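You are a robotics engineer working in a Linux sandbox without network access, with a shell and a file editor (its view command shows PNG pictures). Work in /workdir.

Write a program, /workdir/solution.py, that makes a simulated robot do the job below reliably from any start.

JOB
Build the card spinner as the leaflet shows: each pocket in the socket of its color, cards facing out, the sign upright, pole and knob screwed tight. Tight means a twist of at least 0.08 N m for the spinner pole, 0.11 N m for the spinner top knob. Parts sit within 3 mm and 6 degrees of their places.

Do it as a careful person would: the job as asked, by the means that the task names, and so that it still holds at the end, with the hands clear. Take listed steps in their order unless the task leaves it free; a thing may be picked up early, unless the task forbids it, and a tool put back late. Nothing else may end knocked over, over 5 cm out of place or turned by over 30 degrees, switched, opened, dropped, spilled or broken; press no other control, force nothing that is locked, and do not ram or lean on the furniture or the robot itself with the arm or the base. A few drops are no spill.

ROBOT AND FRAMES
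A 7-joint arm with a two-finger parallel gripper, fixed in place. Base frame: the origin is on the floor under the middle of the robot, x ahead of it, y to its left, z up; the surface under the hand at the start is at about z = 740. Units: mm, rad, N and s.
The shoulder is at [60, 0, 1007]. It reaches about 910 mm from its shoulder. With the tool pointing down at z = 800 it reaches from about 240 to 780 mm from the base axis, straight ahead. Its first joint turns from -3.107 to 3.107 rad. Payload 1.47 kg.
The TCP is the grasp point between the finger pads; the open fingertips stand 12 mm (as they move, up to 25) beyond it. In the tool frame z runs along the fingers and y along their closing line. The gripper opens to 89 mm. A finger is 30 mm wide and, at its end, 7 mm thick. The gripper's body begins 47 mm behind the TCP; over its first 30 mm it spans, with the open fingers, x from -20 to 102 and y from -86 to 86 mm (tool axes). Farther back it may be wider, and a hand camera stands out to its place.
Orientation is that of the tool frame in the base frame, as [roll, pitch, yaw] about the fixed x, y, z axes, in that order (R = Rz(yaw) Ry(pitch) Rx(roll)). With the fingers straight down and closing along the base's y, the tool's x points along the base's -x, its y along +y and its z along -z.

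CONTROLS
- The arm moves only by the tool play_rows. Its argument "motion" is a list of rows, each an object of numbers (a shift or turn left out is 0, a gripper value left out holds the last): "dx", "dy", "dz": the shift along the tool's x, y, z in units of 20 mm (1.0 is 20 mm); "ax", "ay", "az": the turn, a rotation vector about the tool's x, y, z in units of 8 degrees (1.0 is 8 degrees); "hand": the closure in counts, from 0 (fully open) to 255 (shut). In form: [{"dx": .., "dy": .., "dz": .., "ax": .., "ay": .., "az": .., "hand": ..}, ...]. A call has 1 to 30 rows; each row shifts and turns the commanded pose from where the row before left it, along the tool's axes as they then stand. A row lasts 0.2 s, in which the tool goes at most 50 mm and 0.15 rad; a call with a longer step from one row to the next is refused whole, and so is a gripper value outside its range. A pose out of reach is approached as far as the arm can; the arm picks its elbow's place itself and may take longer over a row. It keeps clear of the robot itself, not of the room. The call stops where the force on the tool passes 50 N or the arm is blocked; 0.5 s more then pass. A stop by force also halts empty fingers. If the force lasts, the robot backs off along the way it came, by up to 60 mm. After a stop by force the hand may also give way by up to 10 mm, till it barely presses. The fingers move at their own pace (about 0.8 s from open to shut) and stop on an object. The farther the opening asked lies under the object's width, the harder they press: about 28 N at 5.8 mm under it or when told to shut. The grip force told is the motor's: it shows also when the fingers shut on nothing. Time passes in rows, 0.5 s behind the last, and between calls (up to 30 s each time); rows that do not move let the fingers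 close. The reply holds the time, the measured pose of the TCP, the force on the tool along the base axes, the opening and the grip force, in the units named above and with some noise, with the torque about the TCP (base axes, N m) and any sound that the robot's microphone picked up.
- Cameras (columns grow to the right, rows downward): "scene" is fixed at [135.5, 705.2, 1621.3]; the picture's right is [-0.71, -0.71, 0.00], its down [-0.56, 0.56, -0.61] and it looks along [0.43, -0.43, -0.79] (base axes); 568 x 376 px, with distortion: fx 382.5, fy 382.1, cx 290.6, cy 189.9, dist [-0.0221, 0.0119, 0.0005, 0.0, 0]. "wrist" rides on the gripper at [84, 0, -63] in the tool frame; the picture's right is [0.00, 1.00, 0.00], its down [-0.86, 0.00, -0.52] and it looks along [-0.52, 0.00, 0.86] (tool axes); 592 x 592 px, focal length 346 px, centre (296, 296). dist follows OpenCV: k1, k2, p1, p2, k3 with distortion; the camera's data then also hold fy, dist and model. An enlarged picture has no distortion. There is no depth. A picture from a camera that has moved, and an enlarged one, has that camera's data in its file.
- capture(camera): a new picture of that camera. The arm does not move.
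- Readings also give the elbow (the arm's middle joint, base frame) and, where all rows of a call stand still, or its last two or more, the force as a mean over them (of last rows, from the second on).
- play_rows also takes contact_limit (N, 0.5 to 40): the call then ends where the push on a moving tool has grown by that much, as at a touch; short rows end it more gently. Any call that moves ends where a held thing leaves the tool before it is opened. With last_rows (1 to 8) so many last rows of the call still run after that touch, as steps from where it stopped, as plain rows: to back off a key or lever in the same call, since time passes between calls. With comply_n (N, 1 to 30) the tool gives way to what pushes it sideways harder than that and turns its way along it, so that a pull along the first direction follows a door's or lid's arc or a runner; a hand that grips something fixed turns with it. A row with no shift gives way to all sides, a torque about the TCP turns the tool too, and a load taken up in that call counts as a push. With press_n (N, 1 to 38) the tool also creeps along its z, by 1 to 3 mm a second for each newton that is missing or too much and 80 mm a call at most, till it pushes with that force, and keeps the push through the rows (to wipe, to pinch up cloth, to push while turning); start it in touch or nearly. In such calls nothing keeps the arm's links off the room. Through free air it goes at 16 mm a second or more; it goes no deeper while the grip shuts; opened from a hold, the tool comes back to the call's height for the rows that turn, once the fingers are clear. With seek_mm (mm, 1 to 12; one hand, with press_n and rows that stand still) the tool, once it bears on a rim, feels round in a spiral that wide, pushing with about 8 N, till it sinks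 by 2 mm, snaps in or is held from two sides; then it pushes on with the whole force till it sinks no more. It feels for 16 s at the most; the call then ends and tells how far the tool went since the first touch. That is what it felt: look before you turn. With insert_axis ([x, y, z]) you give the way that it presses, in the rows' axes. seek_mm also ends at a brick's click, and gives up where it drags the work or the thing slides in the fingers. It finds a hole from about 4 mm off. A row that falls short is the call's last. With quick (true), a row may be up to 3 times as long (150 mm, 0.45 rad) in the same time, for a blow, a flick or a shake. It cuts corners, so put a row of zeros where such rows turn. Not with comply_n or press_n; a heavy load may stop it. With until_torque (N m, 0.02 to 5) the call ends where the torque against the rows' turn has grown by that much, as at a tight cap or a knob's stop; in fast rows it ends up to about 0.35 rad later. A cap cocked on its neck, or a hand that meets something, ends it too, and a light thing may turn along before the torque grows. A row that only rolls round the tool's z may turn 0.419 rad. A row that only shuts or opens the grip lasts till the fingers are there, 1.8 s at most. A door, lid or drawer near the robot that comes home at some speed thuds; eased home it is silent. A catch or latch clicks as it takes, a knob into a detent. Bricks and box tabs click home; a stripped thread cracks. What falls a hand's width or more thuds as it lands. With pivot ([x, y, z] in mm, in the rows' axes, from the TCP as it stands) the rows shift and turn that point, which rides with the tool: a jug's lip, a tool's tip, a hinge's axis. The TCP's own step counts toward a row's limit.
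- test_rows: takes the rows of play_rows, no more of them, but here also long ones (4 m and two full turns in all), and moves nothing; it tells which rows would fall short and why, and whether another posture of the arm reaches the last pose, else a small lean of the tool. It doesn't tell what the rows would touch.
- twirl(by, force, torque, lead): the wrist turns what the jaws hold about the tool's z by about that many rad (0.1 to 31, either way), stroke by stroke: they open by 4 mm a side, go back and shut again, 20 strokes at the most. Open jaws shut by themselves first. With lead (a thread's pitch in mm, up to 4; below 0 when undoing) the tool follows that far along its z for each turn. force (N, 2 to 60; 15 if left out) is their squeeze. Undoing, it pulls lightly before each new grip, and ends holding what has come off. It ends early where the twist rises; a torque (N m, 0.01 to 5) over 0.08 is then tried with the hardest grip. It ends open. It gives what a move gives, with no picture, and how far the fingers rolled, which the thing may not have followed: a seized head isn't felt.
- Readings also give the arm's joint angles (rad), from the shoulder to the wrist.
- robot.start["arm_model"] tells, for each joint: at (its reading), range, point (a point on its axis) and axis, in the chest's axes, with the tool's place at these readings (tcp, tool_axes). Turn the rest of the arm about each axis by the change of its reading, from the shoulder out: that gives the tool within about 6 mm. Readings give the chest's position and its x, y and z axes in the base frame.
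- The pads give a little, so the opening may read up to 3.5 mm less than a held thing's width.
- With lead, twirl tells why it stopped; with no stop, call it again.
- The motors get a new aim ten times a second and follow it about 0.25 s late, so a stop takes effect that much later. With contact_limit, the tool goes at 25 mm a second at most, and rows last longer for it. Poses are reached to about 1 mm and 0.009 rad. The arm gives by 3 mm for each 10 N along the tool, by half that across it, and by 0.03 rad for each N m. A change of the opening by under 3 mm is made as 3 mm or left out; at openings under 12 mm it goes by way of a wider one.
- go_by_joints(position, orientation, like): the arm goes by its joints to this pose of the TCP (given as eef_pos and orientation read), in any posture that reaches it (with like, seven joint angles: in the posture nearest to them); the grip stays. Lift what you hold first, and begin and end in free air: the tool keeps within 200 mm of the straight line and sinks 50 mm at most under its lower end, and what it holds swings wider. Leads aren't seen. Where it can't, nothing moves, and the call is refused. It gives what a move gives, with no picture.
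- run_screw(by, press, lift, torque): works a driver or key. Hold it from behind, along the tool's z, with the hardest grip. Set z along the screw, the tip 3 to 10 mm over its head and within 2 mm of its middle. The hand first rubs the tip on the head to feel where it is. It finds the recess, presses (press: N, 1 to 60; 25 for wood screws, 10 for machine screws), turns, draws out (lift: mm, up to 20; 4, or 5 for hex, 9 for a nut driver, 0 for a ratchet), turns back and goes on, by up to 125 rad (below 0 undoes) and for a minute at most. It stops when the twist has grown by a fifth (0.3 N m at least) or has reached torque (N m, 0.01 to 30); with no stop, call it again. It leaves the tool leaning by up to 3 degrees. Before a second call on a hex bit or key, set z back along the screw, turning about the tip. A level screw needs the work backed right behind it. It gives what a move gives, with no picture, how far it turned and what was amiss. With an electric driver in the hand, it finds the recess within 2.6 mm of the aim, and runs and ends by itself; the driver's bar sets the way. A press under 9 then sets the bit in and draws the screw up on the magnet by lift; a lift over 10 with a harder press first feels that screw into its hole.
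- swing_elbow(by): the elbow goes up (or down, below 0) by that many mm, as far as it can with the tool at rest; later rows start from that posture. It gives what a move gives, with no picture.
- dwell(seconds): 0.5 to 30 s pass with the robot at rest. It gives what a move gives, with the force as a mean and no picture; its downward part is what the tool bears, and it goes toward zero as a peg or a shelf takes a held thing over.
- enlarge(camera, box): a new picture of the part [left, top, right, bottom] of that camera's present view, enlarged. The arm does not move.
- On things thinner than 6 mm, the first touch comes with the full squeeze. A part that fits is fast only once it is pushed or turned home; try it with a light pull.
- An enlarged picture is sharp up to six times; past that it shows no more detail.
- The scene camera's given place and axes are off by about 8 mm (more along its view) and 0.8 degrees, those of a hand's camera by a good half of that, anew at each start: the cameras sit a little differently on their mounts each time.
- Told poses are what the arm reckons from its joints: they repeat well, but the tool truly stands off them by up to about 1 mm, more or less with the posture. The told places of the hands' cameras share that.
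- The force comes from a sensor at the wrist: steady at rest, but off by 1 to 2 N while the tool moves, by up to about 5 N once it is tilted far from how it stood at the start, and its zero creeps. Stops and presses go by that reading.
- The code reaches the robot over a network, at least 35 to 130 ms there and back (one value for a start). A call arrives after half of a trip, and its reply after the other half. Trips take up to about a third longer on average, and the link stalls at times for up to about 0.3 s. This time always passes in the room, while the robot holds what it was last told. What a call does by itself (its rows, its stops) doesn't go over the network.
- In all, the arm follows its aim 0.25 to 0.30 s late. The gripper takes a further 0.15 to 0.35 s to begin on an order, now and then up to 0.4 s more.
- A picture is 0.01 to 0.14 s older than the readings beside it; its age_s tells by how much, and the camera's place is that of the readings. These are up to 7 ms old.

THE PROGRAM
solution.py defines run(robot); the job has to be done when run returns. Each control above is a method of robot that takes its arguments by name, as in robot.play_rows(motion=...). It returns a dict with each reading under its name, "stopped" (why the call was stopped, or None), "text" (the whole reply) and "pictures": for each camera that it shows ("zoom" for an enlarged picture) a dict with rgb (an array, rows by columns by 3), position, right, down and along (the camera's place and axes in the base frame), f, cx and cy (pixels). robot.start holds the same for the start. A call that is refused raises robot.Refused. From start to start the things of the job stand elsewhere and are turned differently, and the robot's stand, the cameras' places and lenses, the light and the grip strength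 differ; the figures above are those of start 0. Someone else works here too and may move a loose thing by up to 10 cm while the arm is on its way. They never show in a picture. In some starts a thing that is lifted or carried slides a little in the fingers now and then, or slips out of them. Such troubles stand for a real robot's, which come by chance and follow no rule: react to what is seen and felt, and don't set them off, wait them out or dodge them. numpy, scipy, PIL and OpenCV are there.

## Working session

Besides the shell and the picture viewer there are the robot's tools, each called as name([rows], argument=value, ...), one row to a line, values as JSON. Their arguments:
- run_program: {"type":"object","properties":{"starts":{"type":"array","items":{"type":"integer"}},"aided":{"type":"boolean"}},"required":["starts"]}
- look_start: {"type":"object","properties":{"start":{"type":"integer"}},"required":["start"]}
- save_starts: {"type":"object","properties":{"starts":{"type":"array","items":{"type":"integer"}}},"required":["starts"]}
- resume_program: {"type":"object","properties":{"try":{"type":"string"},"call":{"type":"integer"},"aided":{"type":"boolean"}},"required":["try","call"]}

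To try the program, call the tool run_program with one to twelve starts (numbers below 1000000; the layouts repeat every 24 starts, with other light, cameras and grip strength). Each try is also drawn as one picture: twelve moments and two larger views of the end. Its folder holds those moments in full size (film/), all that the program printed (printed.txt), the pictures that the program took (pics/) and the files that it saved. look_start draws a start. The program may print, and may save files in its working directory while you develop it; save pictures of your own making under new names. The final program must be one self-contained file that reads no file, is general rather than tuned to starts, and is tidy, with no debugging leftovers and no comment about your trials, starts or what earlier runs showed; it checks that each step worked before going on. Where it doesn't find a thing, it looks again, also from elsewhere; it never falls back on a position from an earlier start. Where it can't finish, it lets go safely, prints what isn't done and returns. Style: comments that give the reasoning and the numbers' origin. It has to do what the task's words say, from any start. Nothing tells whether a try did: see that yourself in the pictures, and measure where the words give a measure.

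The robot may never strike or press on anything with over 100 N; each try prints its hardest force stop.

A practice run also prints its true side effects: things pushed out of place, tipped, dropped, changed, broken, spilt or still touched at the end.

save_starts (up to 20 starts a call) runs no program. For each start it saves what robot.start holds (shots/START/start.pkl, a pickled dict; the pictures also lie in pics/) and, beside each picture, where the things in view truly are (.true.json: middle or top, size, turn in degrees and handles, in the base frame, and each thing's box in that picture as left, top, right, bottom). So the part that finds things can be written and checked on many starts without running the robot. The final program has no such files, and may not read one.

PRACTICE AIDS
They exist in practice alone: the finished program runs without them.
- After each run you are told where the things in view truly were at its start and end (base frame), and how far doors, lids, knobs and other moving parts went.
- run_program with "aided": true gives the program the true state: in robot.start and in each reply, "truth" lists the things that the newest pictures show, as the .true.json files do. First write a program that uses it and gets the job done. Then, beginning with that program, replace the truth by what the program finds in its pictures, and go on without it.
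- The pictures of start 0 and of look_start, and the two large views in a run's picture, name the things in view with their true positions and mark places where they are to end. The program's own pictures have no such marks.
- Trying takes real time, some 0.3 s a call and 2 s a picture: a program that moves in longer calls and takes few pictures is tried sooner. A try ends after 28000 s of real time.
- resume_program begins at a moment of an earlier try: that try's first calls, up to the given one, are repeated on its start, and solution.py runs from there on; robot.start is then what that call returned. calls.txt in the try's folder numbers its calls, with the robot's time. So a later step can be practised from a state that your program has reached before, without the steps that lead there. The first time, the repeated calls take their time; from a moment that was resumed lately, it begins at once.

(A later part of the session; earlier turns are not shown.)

```bash
cd /workdir && cat src/c_solids.py src/d_view.py
```

```text
# ---------------------------------------------------------------- solids

def lathe(*profile):
    """Corners of a turned piece, from (radius, height) pairs."""
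    sides = 48 if max(radius for radius, _ in profile) > 30 else 24
    angles = np.arange(sides) * 2 * np.pi / sides
    rim = np.stack([np.cos(angles), np.sin(angles), 0 * angles], 1) * (1 + (np.pi / sides) ** 2 / 3)
    return np.concatenate([radius * rim + z * UP for radius, z in profile])


def disc(radius, bottom, top):
    return lathe((radius, bottom), (radius, top))


def block(xs, ys, zs):
    return np.array(list(itertools.product(xs, ys, zs)), float)


def frame(xs, ys, zs):
    """The four corners of a flat block, in their order round it."""
    return block(xs, ys, zs)[[0, 1, 3, 2]]


def strokes(starts, ends, step):
    """Points along line segments: (segment's index, point, direction, length that it stands for)."""
    lengths = np.linalg.norm(ends - starts, axis=1)
    numbers = np.ceil(lengths / step).astype(int)
    index = np.repeat(np.arange(len(starts)), numbers)
    t = np.concatenate([(np.arange(n) + 0.5) / n for n in numbers])
    along = (ends - starts)[index]
    return index, starts[index] + t[:, None] * along, unit(along), (lengths / numbers)[index]


class Shape:
    """A union of convex pieces, with points along its edges and on its skin.

    pieces: (corners, colour). patches: (outline, outward normal, colour) of flat, convex marks
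    such as holes and labels. A colour of None is one that can't be relied on.
    """

    def __init__(self, pieces, patches=(), step=3.0):
        self.pieces, self.patches, self.planes, edges, skin = pieces, patches, [], [], []
        chance = np.random.default_rng(0)
        for corners, colour in pieces:
            hull = ConvexHull(corners)
            normals, triangles = hull.equations[:, :3], hull.points[hull.simplices]
            self.planes.append(np.unique(hull.equations.round(4), axis=0))
            face, k = np.nonzero((hull.neighbors > np.arange(len(normals))[:, None])
                                 & (np.einsum("fc,fkc->fk", normals, normals[hull.neighbors]) < 0.9999))
            index, *line = strokes(triangles[face, k - 1], triangles[face, k - 2], step)
            edges.append((*line, normals[face][index], normals[hull.neighbors[face, k]][index]))
            areas = np.linalg.norm(np.cross(*(triangles[:, 1:] - triangles[:, :1]).swapaxes(0, 1)), axis=1)
            face = chance.choice(len(areas), int(hull.area / step ** 2) + 8, p=areas / areas.sum())
            points = np.einsum("fk,fkc->fc", chance.dirichlet([1, 1, 1], len(face)), triangles[face])
            skin.append((points, normals[face], np.full(len(face), colour, object)))
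        points, normals, colours = map(np.concatenate, zip(*skin))
        for outline, normal, colour in patches:
            sides = np.roll(outline, -1, 0) - outline
            index, *line = strokes(outline, outline + sides, step)
            edges.append((*line, *np.tile(np.array(normal, float), (2, len(index), 1))))
            hand = np.cross(sides, points[:, None] - outline) @ normal
            colours[((hand > 0).all(1) | (hand < 0).all(1)) & (abs((points - outline[0]) @ normal) < 1)] = colour
        outer = chance.permutation(np.flatnonzero(self.distance(points + 0.5 * normals) > 0))
        self.skin, self.skin_normals, self.skin_colours = points[outer], normals[outer], colours[outer]
        self.edge, self.edge_along, self.edge_length, self.left, self.right = map(np.concatenate, zip(*edges))
        bend = (self.left * self.right).sum(1)
        self.drawn = (bend < 0.7) | (bend > 0.99999)
        self.corners = np.concatenate([corners for corners, _ in pieces])
        self.probes = np.concatenate([self.corners, chance.permutation(self.edge)[:250]])
        self.middle = (self.corners.min(0) + self.corners.max(0)) / 2
        self.radius = np.linalg.norm(self.corners - self.middle, axis=1).max()

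    def distance(self, points):
        """A lower bound on each point's distance from the shape; below 0 inside it."""
        return np.min([(points @ planes[:, :3].T + planes[:, 3]).max(1) for planes in self.planes], 0)

    def hides(self, points, eye):
        """Which points have a piece between them and the eye (0.4 mm of skin doesn't count)."""
        rays = unit(eye - points)
        to_middle = self.middle - points
        passing = to_middle - rays * np.maximum((to_middle * rays).sum(1), 0)[:, None]
        hidden = np.zeros(len(points), bool)
        index = np.flatnonzero(np.linalg.norm(passing, axis=1) < self.radius)
        for planes in self.planes if len(index) else ():
            near = points[index] @ planes[:, :3].T + planes[:, 3] + 0.4
            far = planes[:, :3] @ eye + planes[:, 3] + 0.4
            crossing = near / (near - far + 1e-9)
            enters = np.where(near > 0, np.where(far > 0, 2, crossing), 0).max(1)
            leaves = np.where((near <= 0) & (far > 0), crossing, 1).min(1)
            hidden[index] |= enters < leaves
        return hidden


class Thing:
    """A shape at a pose."""

    def __init__(self, shape, p, R=np.eye(3)):
        self.shape, self.p, self.R = shape, np.array(p, float), R

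    def to_world(self, points):
        return self.p + points @ self.R.T

    def to_local(self, points):
        return (points - self.p) @ self.R

    @property
    def middle(self):
        return self.to_world(self.shape.middle)

    @property
    def tilt(self):
        return angle_between(self.R[:, 2], UP)

    @property
    def heights(self):
        z = self.to_world(self.shape.corners)[:, 2]
        return z.min(), z.max()

    def moved(self, shift=0.0, rotation=np.eye(3)):
        """The same shape, turned about its middle and shifted."""
        return Thing(self.shape, self.middle + shift + rotation @ (self.p - self.middle), rotation @ self.R)

    def seen_from(self, p, R):
        """Its pose in the frame (p, R)."""
        return Thing(self.shape, (self.p - p) @ R, R.T @ self.R)

    def carried_to(self, p, R):
        """The inverse of seen_from."""
        return Thing(self.shape, p + R @ self.p, R @ self.R)

    def gap(self, other):
        """A lower bound on the distance between two things."""
        apart = np.linalg.norm(self.middle - other.middle) - self.shape.radius - other.shape.radius
        if apart > 30:
            return apart
        return min(a.shape.distance(a.to_local(b.to_world(b.shape.probes))).min()
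                   for a, b in ((self, other), (other, self)))


def joined(things):
    """One shape made of several things."""
    return Shape([(t.to_world(corners), colour) for t in things for corners, colour in t.shape.pieces],
                 [(t.to_world(outline), t.R @ normal, colour)
                  for t in things for outline, normal, colour in t.shape.patches], step=4.0)


# The gripper in the tool frame: the maker's figures, and the fingers as the camera shows them.
CAMERA, CAMERA_TILT = np.array([84.0, 0.0, -63.0]), 0.54
PALM = Shape([(block((-22, 22), (-40, 40), (-77, -47)), None)], step=10.0)
WRIST = Shape([(block((-38, 38), (-48, 48), (-150, -77)), None), (disc(50, -300, -150), None),
               (np.r_[block((62, 108), (-22, 22), (-95, -42)), block([38], (-12, 12), (-140, -100))], None)],
              step=12.0)


@functools.lru_cache(None)
def fingers_shape(opening):
    tip, y, pieces = finger_reach(opening), opening / 2, []
    for side in (-1, 1):
        pieces += [block((-15, 15), (side * y, side * (y + 7)), (tip, tip - 19)),
                   block((-15, 15), (side * y, side * (y + 13)), (tip - 19, tip - 62)),
                   np.r_[block((-17, 17), (side * (y + 5), side * (y + 22)), [tip - 48]),
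                         block((-17, 17), (side * 10, side * (y + 42)), (-60, -80))]]
    return Shape([(corners, None) for corners in pieces], step=6.0)


def hand_at(p, R, opening):
    """Fingers, palm and wrist; the last holds the camera and so hides nothing from it."""
    return [Thing(shape, p, R) for shape in (fingers_shape(round(opening)), PALM, WRIST)]


# ---------------------------------------------------------------- the kit

# Each part's origin is the middle of its underside, with z up as it sits in the spinner.
# The sizes were measured in close views against the mat's grid.
SOCKET_RADIUS = 54.5
SOCKET_HEADINGS = {"yellow": 0.0, "green": np.pi / 2, "blue": np.pi, "red": -np.pi / 2}


def washer(radius, bore, height, colour):
    return Shape([(disc(radius, 0, height), colour)],
                 [(lathe((bore, 0)), -UP, None), (lathe((bore, height)), UP, None)], step=radius / 9)


def turntable_shape():
    pieces = [(lathe((80, 0), (83.7, 3.5), (83.7, 4.7)), "wood"), (disc(13, 4.5, 19), "wood")]
    for colour, angle in SOCKET_HEADINGS.items():
        socket = block((SOCKET_RADIUS - 12.9, SOCKET_RADIUS + 12.9), (-37.3, 37.3), (4.5, 16))
        pieces.append((socket @ about_z(angle).T, colour))
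    return Shape(pieces, [(lathe((6.5, 19)), UP, None)], step=4.0)


def pocket_shape(colour):
    """The cards face -y. They stand in a tray with a low front wall and sloping side walls."""
    pieces = [(block((-34, 34), (-10, 10), (0, 30)), colour),
              (block((-34, 34), (6.5, 10), (29, 83.5)), colour),
              (block((-31.3, 31.3), (-2.7, 6.5), (29, 82)), "card")]
    for xs in ((-34, -31.3), (31.3, 34)):
        pieces.append((np.r_[block(xs, (-10, 10), [29]), block(xs, (-3.4, 10), [83.5])], colour))
    return Shape(pieces, [(frame((-28, 28), [-10], (14, 27.4)), [0, -1, 0], "card")])


# The ways in which a part comes to rest on a level surface. The knob may lie on the band of its
# head, on that and its neck's rim, or on its dome.
UPRIGHT, ON_SIDE = np.eye(3), turn([0, np.pi / 2, 0])
POCKET_STANCES = (UPRIGHT, turn([-np.pi / 2, 0, 0]), turn([np.pi / 2, 0, 0]), ON_SIDE, ON_SIDE.T)
KNOB_STANCES = tuple(turn([0, tilt, 0]) for tilt in np.radians([90, 0, 73, 125, 180]))


@dataclasses.dataclass(eq=False)
class Part:
    """Heights are above the part's own underside; those in the spinner, above the foot's."""
    name: str
    shape: Shape
    colour: str                # gives it away in a picture
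    width: float = 0.0         # between the pads
    span: tuple = (0, 0)       # heights at which the pads may bear
    bearing_y: float = 0.0     # and where along the part's y
    lowest: float = 1.5        # of a fingertip, to keep it off the seat and the palm off the top
    seat: float = 0.0          # its height in the spinner
    entry: float = 68.0        # top of the stud, pole or socket that it goes onto or into
    stances: tuple = (UPRIGHT, ON_SIDE)
    is_round: bool = True
    two_way: bool = False      # the same with either face up
    thread: float = 0.0        # how far it has to be screwed down from its first touch
    twist: float = 0.0         # N m to screw it to
    socket: float = None       # heading of its socket on the turntable

    @property
    def lying(self):
        """The stances to lay it down in."""
        return [ON_SIDE, ON_SIDE.T] if self.is_round else self.stances[1:3]

    @property
    def seated(self):
        """Its pose in the frame of the spinner."""
        if self.socket is None:
            return Thing(self.shape, self.seat * UP)
        return Thing(self.shape, about_z(self.socket) @ [SOCKET_RADIUS, 0, self.seat],
                     about_z(self.socket + np.pi / 2))


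MAT = Shape([(block((-210, 210), (-400, 400), (-9, 0)), None)], step=12.0)
HOLDER = Part("peg holder", Shape([(block((-35, 35), (-35, 35), (0, 11)), "wood"), (disc(3.5, 10, 21), "wood")]),
              "wood", stances=(UPRIGHT,), is_round=False)
PEG_SEAT = 12.0
FOOT = Part("foot", Shape([(lathe((75, 0), (75, 8), (20, 16)), "black"), (disc(20, 15.8, 18), "black"),
                           (disc(6, 17, 57), "black"), (disc(4, 56, 68), None)], step=4.0),
            "black", width=12, span=(20, 56), lowest=25, stances=(UPRIGHT,))
RING = Part("bearing ring", washer(20, 6.5, 10, "orange"), "orange", width=40, span=(0, 10), seat=18, two_way=True)
TURNTABLE = Part("turntable", turntable_shape(), "wood", width=26, span=(5, 19), lowest=6.5, seat=28,
                 stances=(UPRIGHT,), is_round=False)
COLLAR = Part("brass collar", washer(11.5, 6.5, 9.5, "brass"), "brass", width=23, span=(0, 9.5), seat=47,
              two_way=True)
# The job asks for 0.08 and 0.11 N m; over twice that covers the noise of the wrist's sensor.
POLE = Part("pole", Shape([(disc(8, 0, 72), None), (disc(5, 71, 115), None), (disc(4, 114, 125), None)], step=2.0),
            "odd", width=16, span=(40, 72), lowest=58, seat=57, thread=3.5, twist=0.2)
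POCKETS = [Part(colour + " pocket", pocket_shape(colour), colour, width=68, span=(30, 83), bearing_y=2,
                lowest=48, seat=33, entry=44, stances=POCKET_STANCES, is_round=False, socket=angle)
           for colour, angle in SOCKET_HEADINGS.items()]
PLATE = Part("sign plate", washer(28, 5.5, 9, "brown"), "brown", width=56, span=(0, 9), seat=129, entry=182,
             two_way=True)
DRUM = Part("sign drum", washer(24, 5.5, 34, "pink"), "pink", width=48, span=(0, 34), lowest=8, seat=138, entry=182)
KNOB = Part("top knob", Shape([(disc(9, 0, 12), "white"),
                               (lathe((9, 11.5), (14, 16), (14, 26), (10, 32.5), (4, 35)), "white")],
                              [(lathe((4, 0)), -UP, None)], step=1.5),
            "odd", width=28, span=(16, 26), lowest=8, seat=172, entry=182, stances=KNOB_STANCES,
            thread=8, twist=0.25)
STEPS = [FOOT, RING, TURNTABLE, COLLAR, POLE, *POCKETS, PLATE, DRUM, KNOB]

# ---------------------------------------------------------------- pictures and the camera's mount

MAT_TOP = 749.0   # the table is at 740 and the mat is 9 thick; the calibration refines it
GRID = 25.0       # pitch of the lines printed on the mat
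FAINT_EDGE = 0.025  # change of brightness per pixel: above grain and soft shadows, below a part's outline

# Ranges of hue (degrees), depth of colour and lightness, all from logarithms relative to the mat.
# Besides these, "odd" is any grey that stands out from the grey around it.
ANY = (-9, 360)
COLOURS = {
    "pink": ((0, 20), (0.25, 0.8), ANY), "red": ((18, 38), (0.45, 9), ANY),
    "orange": ((42, 63), (0.6, 9), ANY), "brown": ((40, 57), (0.15, 0.62), (-9, -0.25)),
    "wood": ((57, 76), (0.28, 0.75), ANY), "brass": ((63, 84), (0.4, 9), ANY),
    "yellow": ((71, 90), (0.55, 9), ANY), "green": ((120, 168), (0.25, 9), ANY),
    "blue": ((222, 258), (0.25, 9), ANY), "black": (ANY, (0, 0.16), (-9, -0.4)),
    "white": (ANY, (0, 0.18), (0.03, 9)), "card": (ANY, (0, 0.28), ANY)}


class View:
    """One picture with its camera; the columns of axes are right, down and along."""

    def __init__(self, picture, hand, mount=np.zeros(6)):
        u, _, vt = np.linalg.svd(np.array([picture[k] for k in ("right", "down", "along")]).T)
        self.told = np.array(picture["position"], float), u @ vt
        self.rgb = np.ascontiguousarray(picture["rgb"])
        self.f, self.middle = picture["f"], np.array([picture["cx"], picture["cy"]])
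        self.size = np.array(self.rgb.shape[1::-1])
        # Logarithms make an edge's contrast the same in light and in shade.
        self.log = np.log(self.rgb.astype(np.float32) + 14)
        self.hand, self.grey, self.paints = hand, np.zeros(3), {}
        self.remount(mount)

    def remount(self, mount):
        """mount: the camera's true offset (3) and turn (3) from its told place, in its own axes."""
        self.eye = self.told[0] + self.told[1] @ mount[:3]
        self.axes = self.told[1] @ turn(mount[3:6])

    def depth(self, points):
        return (points - self.eye) @ self.axes[:, 2]

    def project(self, points):
        local = (points - self.eye) @ self.axes
        return self.middle + self.f * local[..., :2] / np.maximum(local[..., 2:], 1.0)

    def shows(self, points, border=3):
        uv = self.project(points)
        return ((uv > border) & (uv < self.size - border)).all(-1) & (self.depth(points) > 20)

    def sees(self, points, things=()):
        """Which points are in the picture and hidden neither by the hand nor by the things."""
        seen = self.shows(points)
        for thing in (*self.hand, *things):
            if seen.any():
                seen[seen] = ~thing.shape.hides(thing.to_local(points[seen]), thing.to_local(self.eye))
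        return seen

    def slopes(self):
        """The colour gradient's energy in double-angle form (2), and its whole plus that of a faint edge."""
        rgb = cv2.GaussianBlur(self.rgb.astype(np.float32), (0, 0), 0.8)
        x, y = (cv2.Sobel(rgb, -1, *order, scale=1 / 8) for order in ((1, 0), (0, 1)))
        xx, yy, xy = (x * x).mean(2), (y * y).mean(2), (x * y).mean(2)
        faint = FAINT_EDGE * (cv2.GaussianBlur(rgb.mean(2), (0, 0), 3) + 14)
        return np.dstack([xx - yy, 2 * xy, xx + yy + faint ** 2])

    def paint(self, colour):
        """A map that is 1 where the picture has that colour, judged against the mat's grey."""
        if colour not in self.paints:
            red, green, blue = cv2.split(cv2.GaussianBlur(self.log, (0, 0), 0.7) - np.float32(self.grey))
            depth, hue = cv2.cartToPolar(red - green, (red + green) / 2 - blue, angleInDegrees=True)
            light = (red + green + blue) / 3
            if colour == "odd":
                level = np.clip(128 + 100 * light, 0, 255).astype(np.uint8)
                mask = (depth < 0.25) & (cv2.absdiff(level, cv2.medianBlur(level, 51)) > 10)
            else:
                mask = np.all([(low <= value) & (value <= high)
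                               for value, (low, high) in zip((hue, depth, light), COLOURS[colour])], 0)
            self.paints[colour] = mask.astype(np.float32)
        return self.paints[colour]

    def on_plane(self, uv, z):
        """Where the rays of pixels meet the level z."""
        flat = (np.asarray(uv, float) - self.middle) / self.f
        rays = flat @ self.axes[:, :2].T + self.axes[:, 2]
        return self.eye + rays * ((z - self.eye[2]) / np.minimum(rays[..., 2:], -0.05))


def sample(image, uv):
    """Bilinear values at pixel coordinates, in which the first pixel's middle is (0.5, 0.5)."""
    grid = (uv.reshape(-1, uv.shape[-2], 2) - 0.5).astype(np.float32)
    values = cv2.remap(image, grid, None, cv2.INTER_LINEAR, borderMode=cv2.BORDER_REPLICATE)
    return values.reshape(uv.shape[:-1] + image.shape[2:])


def grid_lines(view, farthest):
    """Sub-pixel points on thin, faint, bright lines, with each line's heading on the mat."""
    grey = view.log.mean(2)
    x, y, xx, xy, yy = (ndimage.gaussian_filter(grey, 1.2, order=o)
                        for o in ((0, 1), (1, 0), (0, 2), (1, 1), (2, 0)))
    across = 0.5 * np.arctan2(-2 * xy, yy - xx)
    nx, ny = np.cos(across), np.sin(across)
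    crest = xx * nx * nx + 2 * xy * nx * ny + yy * ny * ny
    shift = -(x * nx + y * ny) / np.minimum(crest, -1e-6)
    contrast = ndimage.maximum_filter(grey, 9) - ndimage.minimum_filter(grey, 9)
    good = ((crest < -0.0035) & (abs(xx + yy - crest) < -0.3 * crest) & (contrast < 0.33)
            & (abs(shift * nx) <= 0.5) & (abs(shift * ny) <= 0.5))
    # Grain makes short crests only; a line's crest goes on for many pixels.
    labels, _ = ndimage.label(good, np.ones((3, 3)))
    good &= np.bincount(labels.ravel())[labels] >= 7
    normal = np.stack([nx[good], ny[good]], 1)
    uv = np.argwhere(good)[:, ::-1] + 0.5 + normal * shift[good][:, None]
    at = view.on_plane(uv, MAT_TOP)
    along = view.on_plane(uv + normal[:, ::-1] * [1, -1], MAT_TOP) - at
    near = np.linalg.norm(at - view.eye, axis=1) < farthest
    return uv[near], heading(along[near].T)


def grid_heading(headings):
    """The grid's heading, up to quarter turns."""
    angle = np.angle(np.exp(4j * headings).sum()) / 4
    for _ in range(3):
        off = wrap(4 * (headings - angle)) / 4
        angle += np.median(off[abs(off) < 0.15])
    return angle


def calibrate(views):
    """Finds the mount for which the mat's grid falls on itself in views of different yaw and lean.

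    Returns the mount, the mat's height, the grid's heading and the share of line points that agree.
    """
    lines = [grid_lines(view, 420) for view in views]
    angle = grid_heading(np.concatenate([headings for _, headings in lines]))
    points, families = [], []
    for uv, headings in lines:
        keep = np.flatnonzero(abs(wrap(4 * (headings - angle))) < 0.5)
        keep = keep[::max(1, len(keep) // 600)]
        points.append(uv[keep])
        families.append((abs(np.cos(headings[keep] - angle)) > 0.7).astype(int))
    family = np.concatenate(families)

    def crosswise(mount, z, grid_angle):
        """Each point's coordinate across its line."""
        for view in views:
            view.remount(mount)
        at = np.concatenate([view.on_plane(uv, z) for view, uv in zip(views, points)]) - views[0].told[0]
        return (at * about_z(grid_angle).T[family]).sum(1)

    def phases(c):
        wave = np.exp(2j * np.pi * c / GRID)
        return np.array([wave[family == k].sum() for k in (0, 1)])

    def misfit(x):
        return (crosswise(x[:6], x[6], x[7]) - x[8:][family] + GRID / 2) % GRID - GRID / 2

    # The grid repeats, so the offset is first searched over all that a mount may be off by.
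    zero = crosswise(np.zeros(6), MAT_TOP, angle)
    slopes = np.array([crosswise(step, MAT_TOP, angle) - zero for step in np.eye(6)[:3]])
    offsets = np.array(list(itertools.product(range(-15, 16, 3), range(-15, 16, 3), range(-33, 34, 3))))
    best = max(offsets, key=lambda offset: abs(phases(zero + offset @ slopes)).sum())
    x = np.r_[best, 0, 0, 0, MAT_TOP, angle, np.angle(phases(zero + best @ slopes)) * GRID / (2 * np.pi)]
    for scale in (3.0, 1.0, 0.4):
        x = least_squares(misfit, x, loss="cauchy", f_scale=scale, x_scale="jac").x
    share = np.mean(abs(misfit(x)) < 0.8)
    return x[:6], x[6], x[7], share
```

```bash
cd /workdir && cat src/e_fit.py src/f_bench.py
```

```text
# ---------------------------------------------------------------- fitting shapes to pictures

def outline(thing, view, others):
    """The thing's edges that the view shows: points, their normals in the picture, and weights."""
    shape = thing.shape
    rays = thing.to_local(view.eye) - shape.edge
    left, right = (shape.left * rays).sum(1) > 0, (shape.right * rays).sum(1) > 0
    index = np.flatnonzero((left != right) | (left & shape.drawn))
    index = index[view.sees(thing.to_world(shape.edge[index]), [thing, *others])]
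    points = thing.to_world(shape.edge[index])
    along = view.project(points + shape.edge_along[index] @ thing.R.T) - view.project(points)
    # An edge between two faces of one piece shows by shading alone, so it counts less.
    weights = np.linalg.norm(along, axis=1) * shape.edge_length[index] * np.where((left != right)[index], 1, 0.5)
    return points, unit(along[:, ::-1] * [1, -1]), weights


def across(slopes, normals):
    """The gradient's energy along the normals less that square to them."""
    return (slopes[..., 0] * (normals[..., 0] ** 2 - normals[..., 1] ** 2)
            + slopes[..., 1] * 2 * normals[..., 0] * normals[..., 1])


def nearest_edges(view, points, normals, spread):
    """For each point, the offset (px) and the strength (0 to 1) of the best edge within its reach."""
    offsets = np.arange(-np.ceil(2 * spread) - 1, np.ceil(2 * spread) + 1.5)
    slopes = sample(view.slopes, view.project(points)[:, None] + offsets[:, None] * normals[:, None])
    energy = np.maximum(across(slopes, normals[:, None]), 0)
    before, here, after = (np.sqrt(energy[:, k:len(offsets) - 2 + k]) for k in range(3))
    peak = offsets[1:-1] + np.clip(0.5 * (after - before) / np.maximum(2 * here - before - after, 1e-6), -1, 1)
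    strength = (energy / slopes[..., 2])[:, 1:-1] * ((here >= before) & (here > after))
    best = np.arange(len(points)), (strength * np.sqrt(here) * np.exp(-0.5 * (peak / spread) ** 2)).argmax(1)
    return peak[best], strength[best]


def fit(thing, views, others, slack, axes=np.eye(3), spreads=(3, 2.5, 2, 1.5, 1.2, 1, 1)):
    """Moves the thing till its edges lie on those of the views.

    slack: how far it may be off, as three shifts (mm) and three turns (rad) along the columns of axes.
    """
    start, state = thing, np.zeros(6)
    for k, spread in enumerate(spreads):
        if k % 3 == 0:
            outlines = [outline(thing, view, others) for view in views]
            outlines = [(thing.to_local(points), *rest) for points, *rest in outlines]
        matrix, vector = np.eye(6), -state
        for view, (points, normals, weights) in zip(views, outlines):
            if len(points) < 5:
                continue
            points = thing.to_world(points)
            offsets, strengths = nearest_edges(view, points, normals, spread)
            slope = np.stack([((view.project(points + 0.1 * axis) - view.project(points)) * normals).sum(1) * 10
                              for axis in axes.T], 1)
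            rows = np.c_[slope, np.cross((points - thing.middle) @ axes, slope)] * slack
            # Errors of neighbouring points are alike: about 10 px of edge make one reading.
            weights = weights / 10 * strengths / (1 + (offsets / spread) ** 2) ** 2
            matrix += (rows.T * weights) @ rows
            vector += (rows.T * weights) @ offsets
        state = state + np.linalg.solve(matrix, vector)
        thing = start.moved(axes @ (state * slack)[:3], turn(axes @ (state * slack)[3:]))
    return thing


def edge_support(thing, views, others):
    """(share of the thing's outline that the views bear out, that outline's length in px)."""
    found, length = 0.0, 1e-6
    for view in views:
        points, normals, weights = outline(thing, view, others)
        if len(points):
            tolerance = np.hypot(1.0, 0.6 * view.f / view.depth(thing.middle))
            offsets, strengths = nearest_edges(view, points, normals, tolerance)
            found += weights @ (np.minimum(2 * strengths, 1) * np.exp(-0.5 * (offsets / tolerance) ** 4))
            length += weights.sum()
    return found / length, length


def painted_skin(thing, view, others, most=250):
    """Points of known colour on the faces that the view shows: points, colours, areas in px."""
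    shape = thing.shape
    points, colours = thing.to_world(shape.skin[:most]), shape.skin_colours[:most]
    facing = ((shape.skin_normals[:most] @ thing.R.T) * unit(view.eye - points)).sum(1)
    keep = (facing > 0.2) & colours.astype(bool)
    keep[keep] = view.sees(points[keep], [thing, *others])
    return points[keep], colours[keep], facing[keep] * (view.f / view.depth(points[keep])) ** 2


def paint_support(thing, views, others, shifts=np.zeros((1, 3))):
    """For each shift, the share of the thing's skin that shows its colour (a half if none is known)."""
    found, area = np.full(len(shifts), 0.5e-6), 1e-6
    for view in views:
        points, colours, areas = painted_skin(thing, view, others)
        for colour in set(colours):
            uv = view.project(points[colours == colour] + shifts[:, None])
            found += sample(view.paint(colour), uv) @ areas[colours == colour]
        area += areas.sum()
    return found / area


def best_shift(thing, views, others, shifts):
    """(rough score, thing) at the shift where edges and colours agree best."""
    found, length = np.zeros(len(shifts)), 30.0
    for view in views:
        points, normals, weights = outline(thing, view, others)
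        if len(points):
            skip = len(points) // 120 + 1
            slopes = sample(view.slopes, view.project(points[::skip] + shifts[:, None]))
            found += (across(slopes, normals[::skip]) / slopes[..., 2]) @ weights[::skip] * skip
            length += weights.sum()
    scores = found / length + 0.7 * paint_support(thing, views, others, shifts)
    return scores.max(), thing.moved(shifts[scores.argmax()])


def lattice(first, second, reach, step):
    """Shifts within the plane of two directions."""
    ticks = np.arange(-(reach // step), reach // step + 1) * step
    return (ticks[:, None, None] * first + ticks[:, None] * second).reshape(-1, 3)


# ---------------------------------------------------------------- what is on the table

X, Y = np.eye(3)[:2]
RESTING = np.array([4, 4, 0.3, 0.003, 0.003, 0.15])   # slack of a fit that keeps a thing level
PROPPED = np.array([5, 5, 5, 0.2, 0.2, 0.2])          # and of one that lets it lean on something
# Limits of likeness(): a thing at its true pose scores 1 to 1.4, a bare spot about 0.3.
STILL_THERE, FOUND = 0.7, 0.85


def likeness(thing, views, others):
    share, length = edge_support(thing, views, others)
    return share * length / (length + 20) + 0.5 * paint_support(thing, views, others)[0]


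def in_sight(thing, view, others):
    """The share of the thing's near side that the view would show."""
    points = thing.to_world(thing.shape.skin[:120])
    near = ~thing.shape.hides(thing.shape.skin[:120], thing.to_local(view.eye))
    return view.sees(points[near], others).mean()


def find_mat(views):
    """The mat, x pointing away from the robot: the rectangle that holds most of its gridded grey."""
    lines = [grid_lines(view, 700) for view in views]
    angle = grid_heading(np.concatenate([headings for _, headings in lines]))
    ticks = np.arange(-1300, 1300, 5.0)
    cells = np.stack(np.meshgrid(ticks, ticks, [MAT_TOP], indexing="ij"), -1)[:, :, 0] @ about_z(angle).T
    votes, seen = np.zeros((2,) + cells.shape[:2])
    for view, (uv, headings) in zip(views, lines):
        smooth = cv2.GaussianBlur(view.log, (0, 0), 2.5)
        view.grey = np.median(sample(smooth, uv[None, abs(wrap(4 * (headings - angle))) < 0.3])[0], axis=0)
        off = sample(smooth, view.project(cells)) - view.grey
        like = (abs(off.mean(-1)) < 0.25) & (np.ptp(off, axis=-1) < 0.07)
        shown = view.shows(cells) & (view.project(cells)[..., 1] < 370)  # lower rows show the fingers
        votes += shown * np.where(like, 1.0, -0.5)
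        seen += shown
    votes /= np.maximum(seen, 1)
    # The robot stands before one of the long sides, which tells when only one end is seen.
    found = []
    for quarter in range(4):
        axes = about_z(angle + quarter * np.pi / 2)
        box = ndimage.uniform_filter(votes, (161, 85) if quarter % 2 else (85, 161))
        middle = cells[box > 0.99 * box.max()].mean(0)
        found.append((box.max() * (1 + 0.3 * np.cos(heading(middle) - heading(axes[:, 0]))), middle, axes))
    return Thing(MAT, *max(found, key=lambda f: f[0])[1:])


class Bench:
    """The mat, the loose parts and the spinner so far, as the pictures last showed them."""

    def __init__(self, mat):
        self.mat = mat
        self.loose = {}       # part: thing
        self.missing = set()  # loose parts that were not where they had been
        self.built = []       # the parts of the spinner
        self.spinner = None   # all of them as one thing, turned as the turntable is

    def seat_of(self, part):
        return part.seated.carried_to(self.spinner.p, self.spinner.R)

    def join(self, part, R):
        """Counts the part as built in; R is how the spinner is turned."""
        thing = self.loose.pop(part)
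        self.missing.discard(part)
        self.built.append(part)
        self.spinner = Thing(joined([built.seated for built in self.built]), (self.spinner or thing).p, R)

    def things(self, but=None):
        return ([thing for part, thing in self.loose.items() if part is not but]
                + [self.seat_of(part) for part in self.built])

    def ground(self, points):
        """The height of the mat or the table under the points."""
        on_mat = (abs(self.mat.to_local(points)[..., :2]) < MAT.corners.max(0)[:2] + 2).all(-1)
        return self.mat.p[2] + np.where(on_mat, 0, MAT.corners[:, 2].min())

    def to_walls(self, points):
        """Distance to the booth's walls, and to the leaflet that leans back behind the mat."""
        x, y, z = self.mat.to_local(points).T
        return np.min([530 - abs(y), 440 - x, 0.9 * (240 + 0.5 * z - x)])

    def set_down(self, thing):
        """The thing lowered or raised onto what is under its middle."""
        level = self.ground(thing.middle)
        if self.spinner and np.linalg.norm((thing.middle - self.spinner.p)[:2]) < 75:
            level += TURNTABLE.seat + 12 if TURNTABLE in self.built else 12
        return thing.moved((level - thing.heights[0]) * UP)

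    def levelled(self, part, thing):
        """The thing in the nearest of the part's stances."""
        stance = min(part.stances, key=lambda R: self.lean_from(part, thing, R))
        up = stance[2]
        if part.is_round:
            up = about_z(heading(thing.R[2]) - heading(up)) @ up
        return self.set_down(thing.moved(rotation=swing(thing.R @ up, UP)))

    @staticmethod
    def lean_from(part, thing, stance):
        if part.is_round:
            return abs(thing.tilt - angle_between(stance[2], UP))
        return angle_between(thing.R[2], stance[2])

    def polish(self, part, thing, views):
        """(likeness, thing) after a close fit: resting level, unless propped up fits clearly better."""
        others = self.things(part)
        spreads = (5, 4, 3, 3, 2.5, 2, 1.5, 1, 1)
        if part.two_way and thing.tilt > np.pi / 2:
            thing = thing.moved(rotation=turn(np.pi * thing.R[:, 0]))
        level = fit(self.levelled(part, thing), views, others, RESTING, spreads=spreads)
        best = likeness(level, views, others), level
        propped = fit(thing, views, others, PROPPED, spreads=spreads)
        flat = self.levelled(part, propped)
        if np.linalg.norm(turn_of(flat.R @ propped.R.T)) > 0.12 or propped.middle[2] - flat.middle[2] > 4:
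            best = max(best, (likeness(propped, views, others) - 0.05, propped), key=lambda b: b[0])
        return best

    def seeds(self, part, views, around, reach):
        """The spots where the part's colour gathers on no known thing, the strongest first."""
        cells = self.mat.to_world(np.stack(np.meshgrid(
            np.arange(-235, 245, 4.0), np.arange(-500, 500, 4.0), [0], indexing="ij"), -1)[:, :, 0])
        cells[..., 2] += np.ptp(part.shape.corners, axis=0).min() / (2 if part.socket is None else 1)
        votes, seen = np.zeros((2,) + cells.shape[:2])
        for view in views:
            free = np.ones(view.rgb.shape[:2], np.uint8)
            known = [t for t in self.things(part) if part.colour == "odd" or part.colour in t.shape.skin_colours]
            for thing in (*known, *view.hand):
                for corners in (thing.to_world(corners) for corners, _ in thing.shape.pieces):
                    if (view.depth(corners) > 5).all():
                        uv = np.clip(view.project(corners), -5000, 5000).astype(np.int32)
                        cv2.fillConvexPoly(free, cv2.convexHull(uv), 0)
            uv = view.project(cells)
            open_to_view = view.shows(cells) * sample(cv2.erode(free, np.ones((5, 5))).astype(np.float32), uv)
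            votes += open_to_view * sample(view.paint(part.colour), uv)
            seen += open_to_view
        heat = ndimage.gaussian_filter(votes / np.maximum(seen, 1), part.shape.radius / 9)
        if around is not None:
            heat *= np.linalg.norm((cells - around)[..., :2], axis=-1) < reach
        peaks = (heat == ndimage.maximum_filter(heat, 7)) & (heat > 0.04)
        return cells[peaks][np.argsort(-heat[peaks])][:8 if part.colour == "odd" else 4]

    def search(self, part, views, around=None, reach=0):
        """(likeness, thing) for each likely spot, the best first; all over the table or around a place."""
        others, rough, found = self.things(part), [], []
        shifts = lattice(X, Y, min(30, 0.6 * part.shape.radius + 8), 3 if part.shape.radius > 25 else 2)
        for seed, stance in itertools.product(self.seeds(part, views, around, reach), part.stances):
            turns = 1 if part.is_round and abs(stance[2, 2]) > 0.99 else 24 if part.shape.radius > 40 else 12
            tries = [Thing(part.shape, seed, about_z(2 * np.pi * k / turns) @ stance) for k in range(turns)]
            tries = [best_shift(self.set_down(t.moved(seed - t.middle)), views, others, shifts) for t in tries]
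            rough += sorted(tries, key=lambda t: -t[0])[:2]
        close = [self.polish(part, thing, views) for _, thing in sorted(rough, key=lambda t: -t[0])[:10]]
        for score, thing in sorted(close, key=lambda c: -c[0]):
            if all(np.linalg.norm(thing.middle - better.middle) > 30 for _, better in found):
                found.append((score, thing))
        return found

    def locate(self, part, views, around=None, reach=0):
        """Searches for the part and notes where it is. Returns whether it was found."""
        for score, thing in self.search(part, views, around, reach)[:1]:
            if score > FOUND:
                pegged = part is HOLDER and (self.on_peg() or POLE not in [*self.loose, *self.built])
                self.loose[part] = thing
                self.missing.discard(part)
                if pegged:
                    self.find_pole_on_peg()
                return True
        return False

    def find_pole_on_peg(self):
        """Polished steel mirrors its surroundings, so the holder tells best where the pole stands."""
        self.loose[POLE] = Thing(POLE.shape, self.loose[HOLDER].p + PEG_SEAT * UP)

    def on_peg(self):
        return (POLE in self.loose and HOLDER in self.loose and self.loose[POLE].tilt < 0.3
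                and np.linalg.norm((self.loose[POLE].p - self.loose[HOLDER].p)[:2]) < 10)

    def review(self, view):
        """Checks the loose things that the view shows well, and finds those that were moved."""
        pegged = self.on_peg()
        for part, thing in list(self.loose.items()):
            others = self.things(part)
            if (part is POLE and pegged) or view.depth(thing.middle) > 450 or in_sight(thing, view, others) < 0.6:
                continue
            if part in self.missing or likeness(fit(thing, [view], others, RESTING), [view], others) < STILL_THERE:
                self.missing.add(part)
                self.locate(part, [view], thing.middle, 130)

    def refine(self, part, views):
        """Fits a loose part closely. Returns whether the views bear it out."""
        if part is POLE and self.on_peg():
            seen = self.refine(HOLDER, views)
            self.find_pole_on_peg()
            return seen
        score, thing = self.polish(part, self.loose[part], views)
        if score > STILL_THERE:
            self.loose[part] = thing
            self.missing.discard(part)
        return score > STILL_THERE

    def follow_spinner(self, views, others=()):
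        """Fits the spinner, which may have turned or been pushed. Returns whether it was seen."""
        others = [*self.loose.values(), *others]
        slack = np.array([2, 2, 0.2, 0.001, 0.001, 0.1])
        spinner = fit(self.spinner, views, others, slack)
        if likeness(spinner, views, others) < FOUND:
            turns = np.arange(36 if TURNTABLE in self.built else 1) * np.pi / 18
            tries = [best_shift(self.spinner.moved(rotation=about_z(angle)), views, others, lattice(X, Y, 120, 6))
                     for angle in turns]
            tries = [fit(t, views, others, slack * 3, spreads=(10, 8, 6, 5, 4, 3, 2, 1.5, 1))
                     for _, t in sorted(tries, key=lambda t: -t[0])[:3]]
            spinner = max([spinner, *tries], key=lambda t: likeness(t, views, others))
        seen = likeness(spinner, views, others) > STILL_THERE
        if seen:
            self.spinner = Thing(spinner.shape, [*spinner.p[:2], self.mat.p[2]], about_z(heading(spinner.R[:, 0])))
        return seen
```

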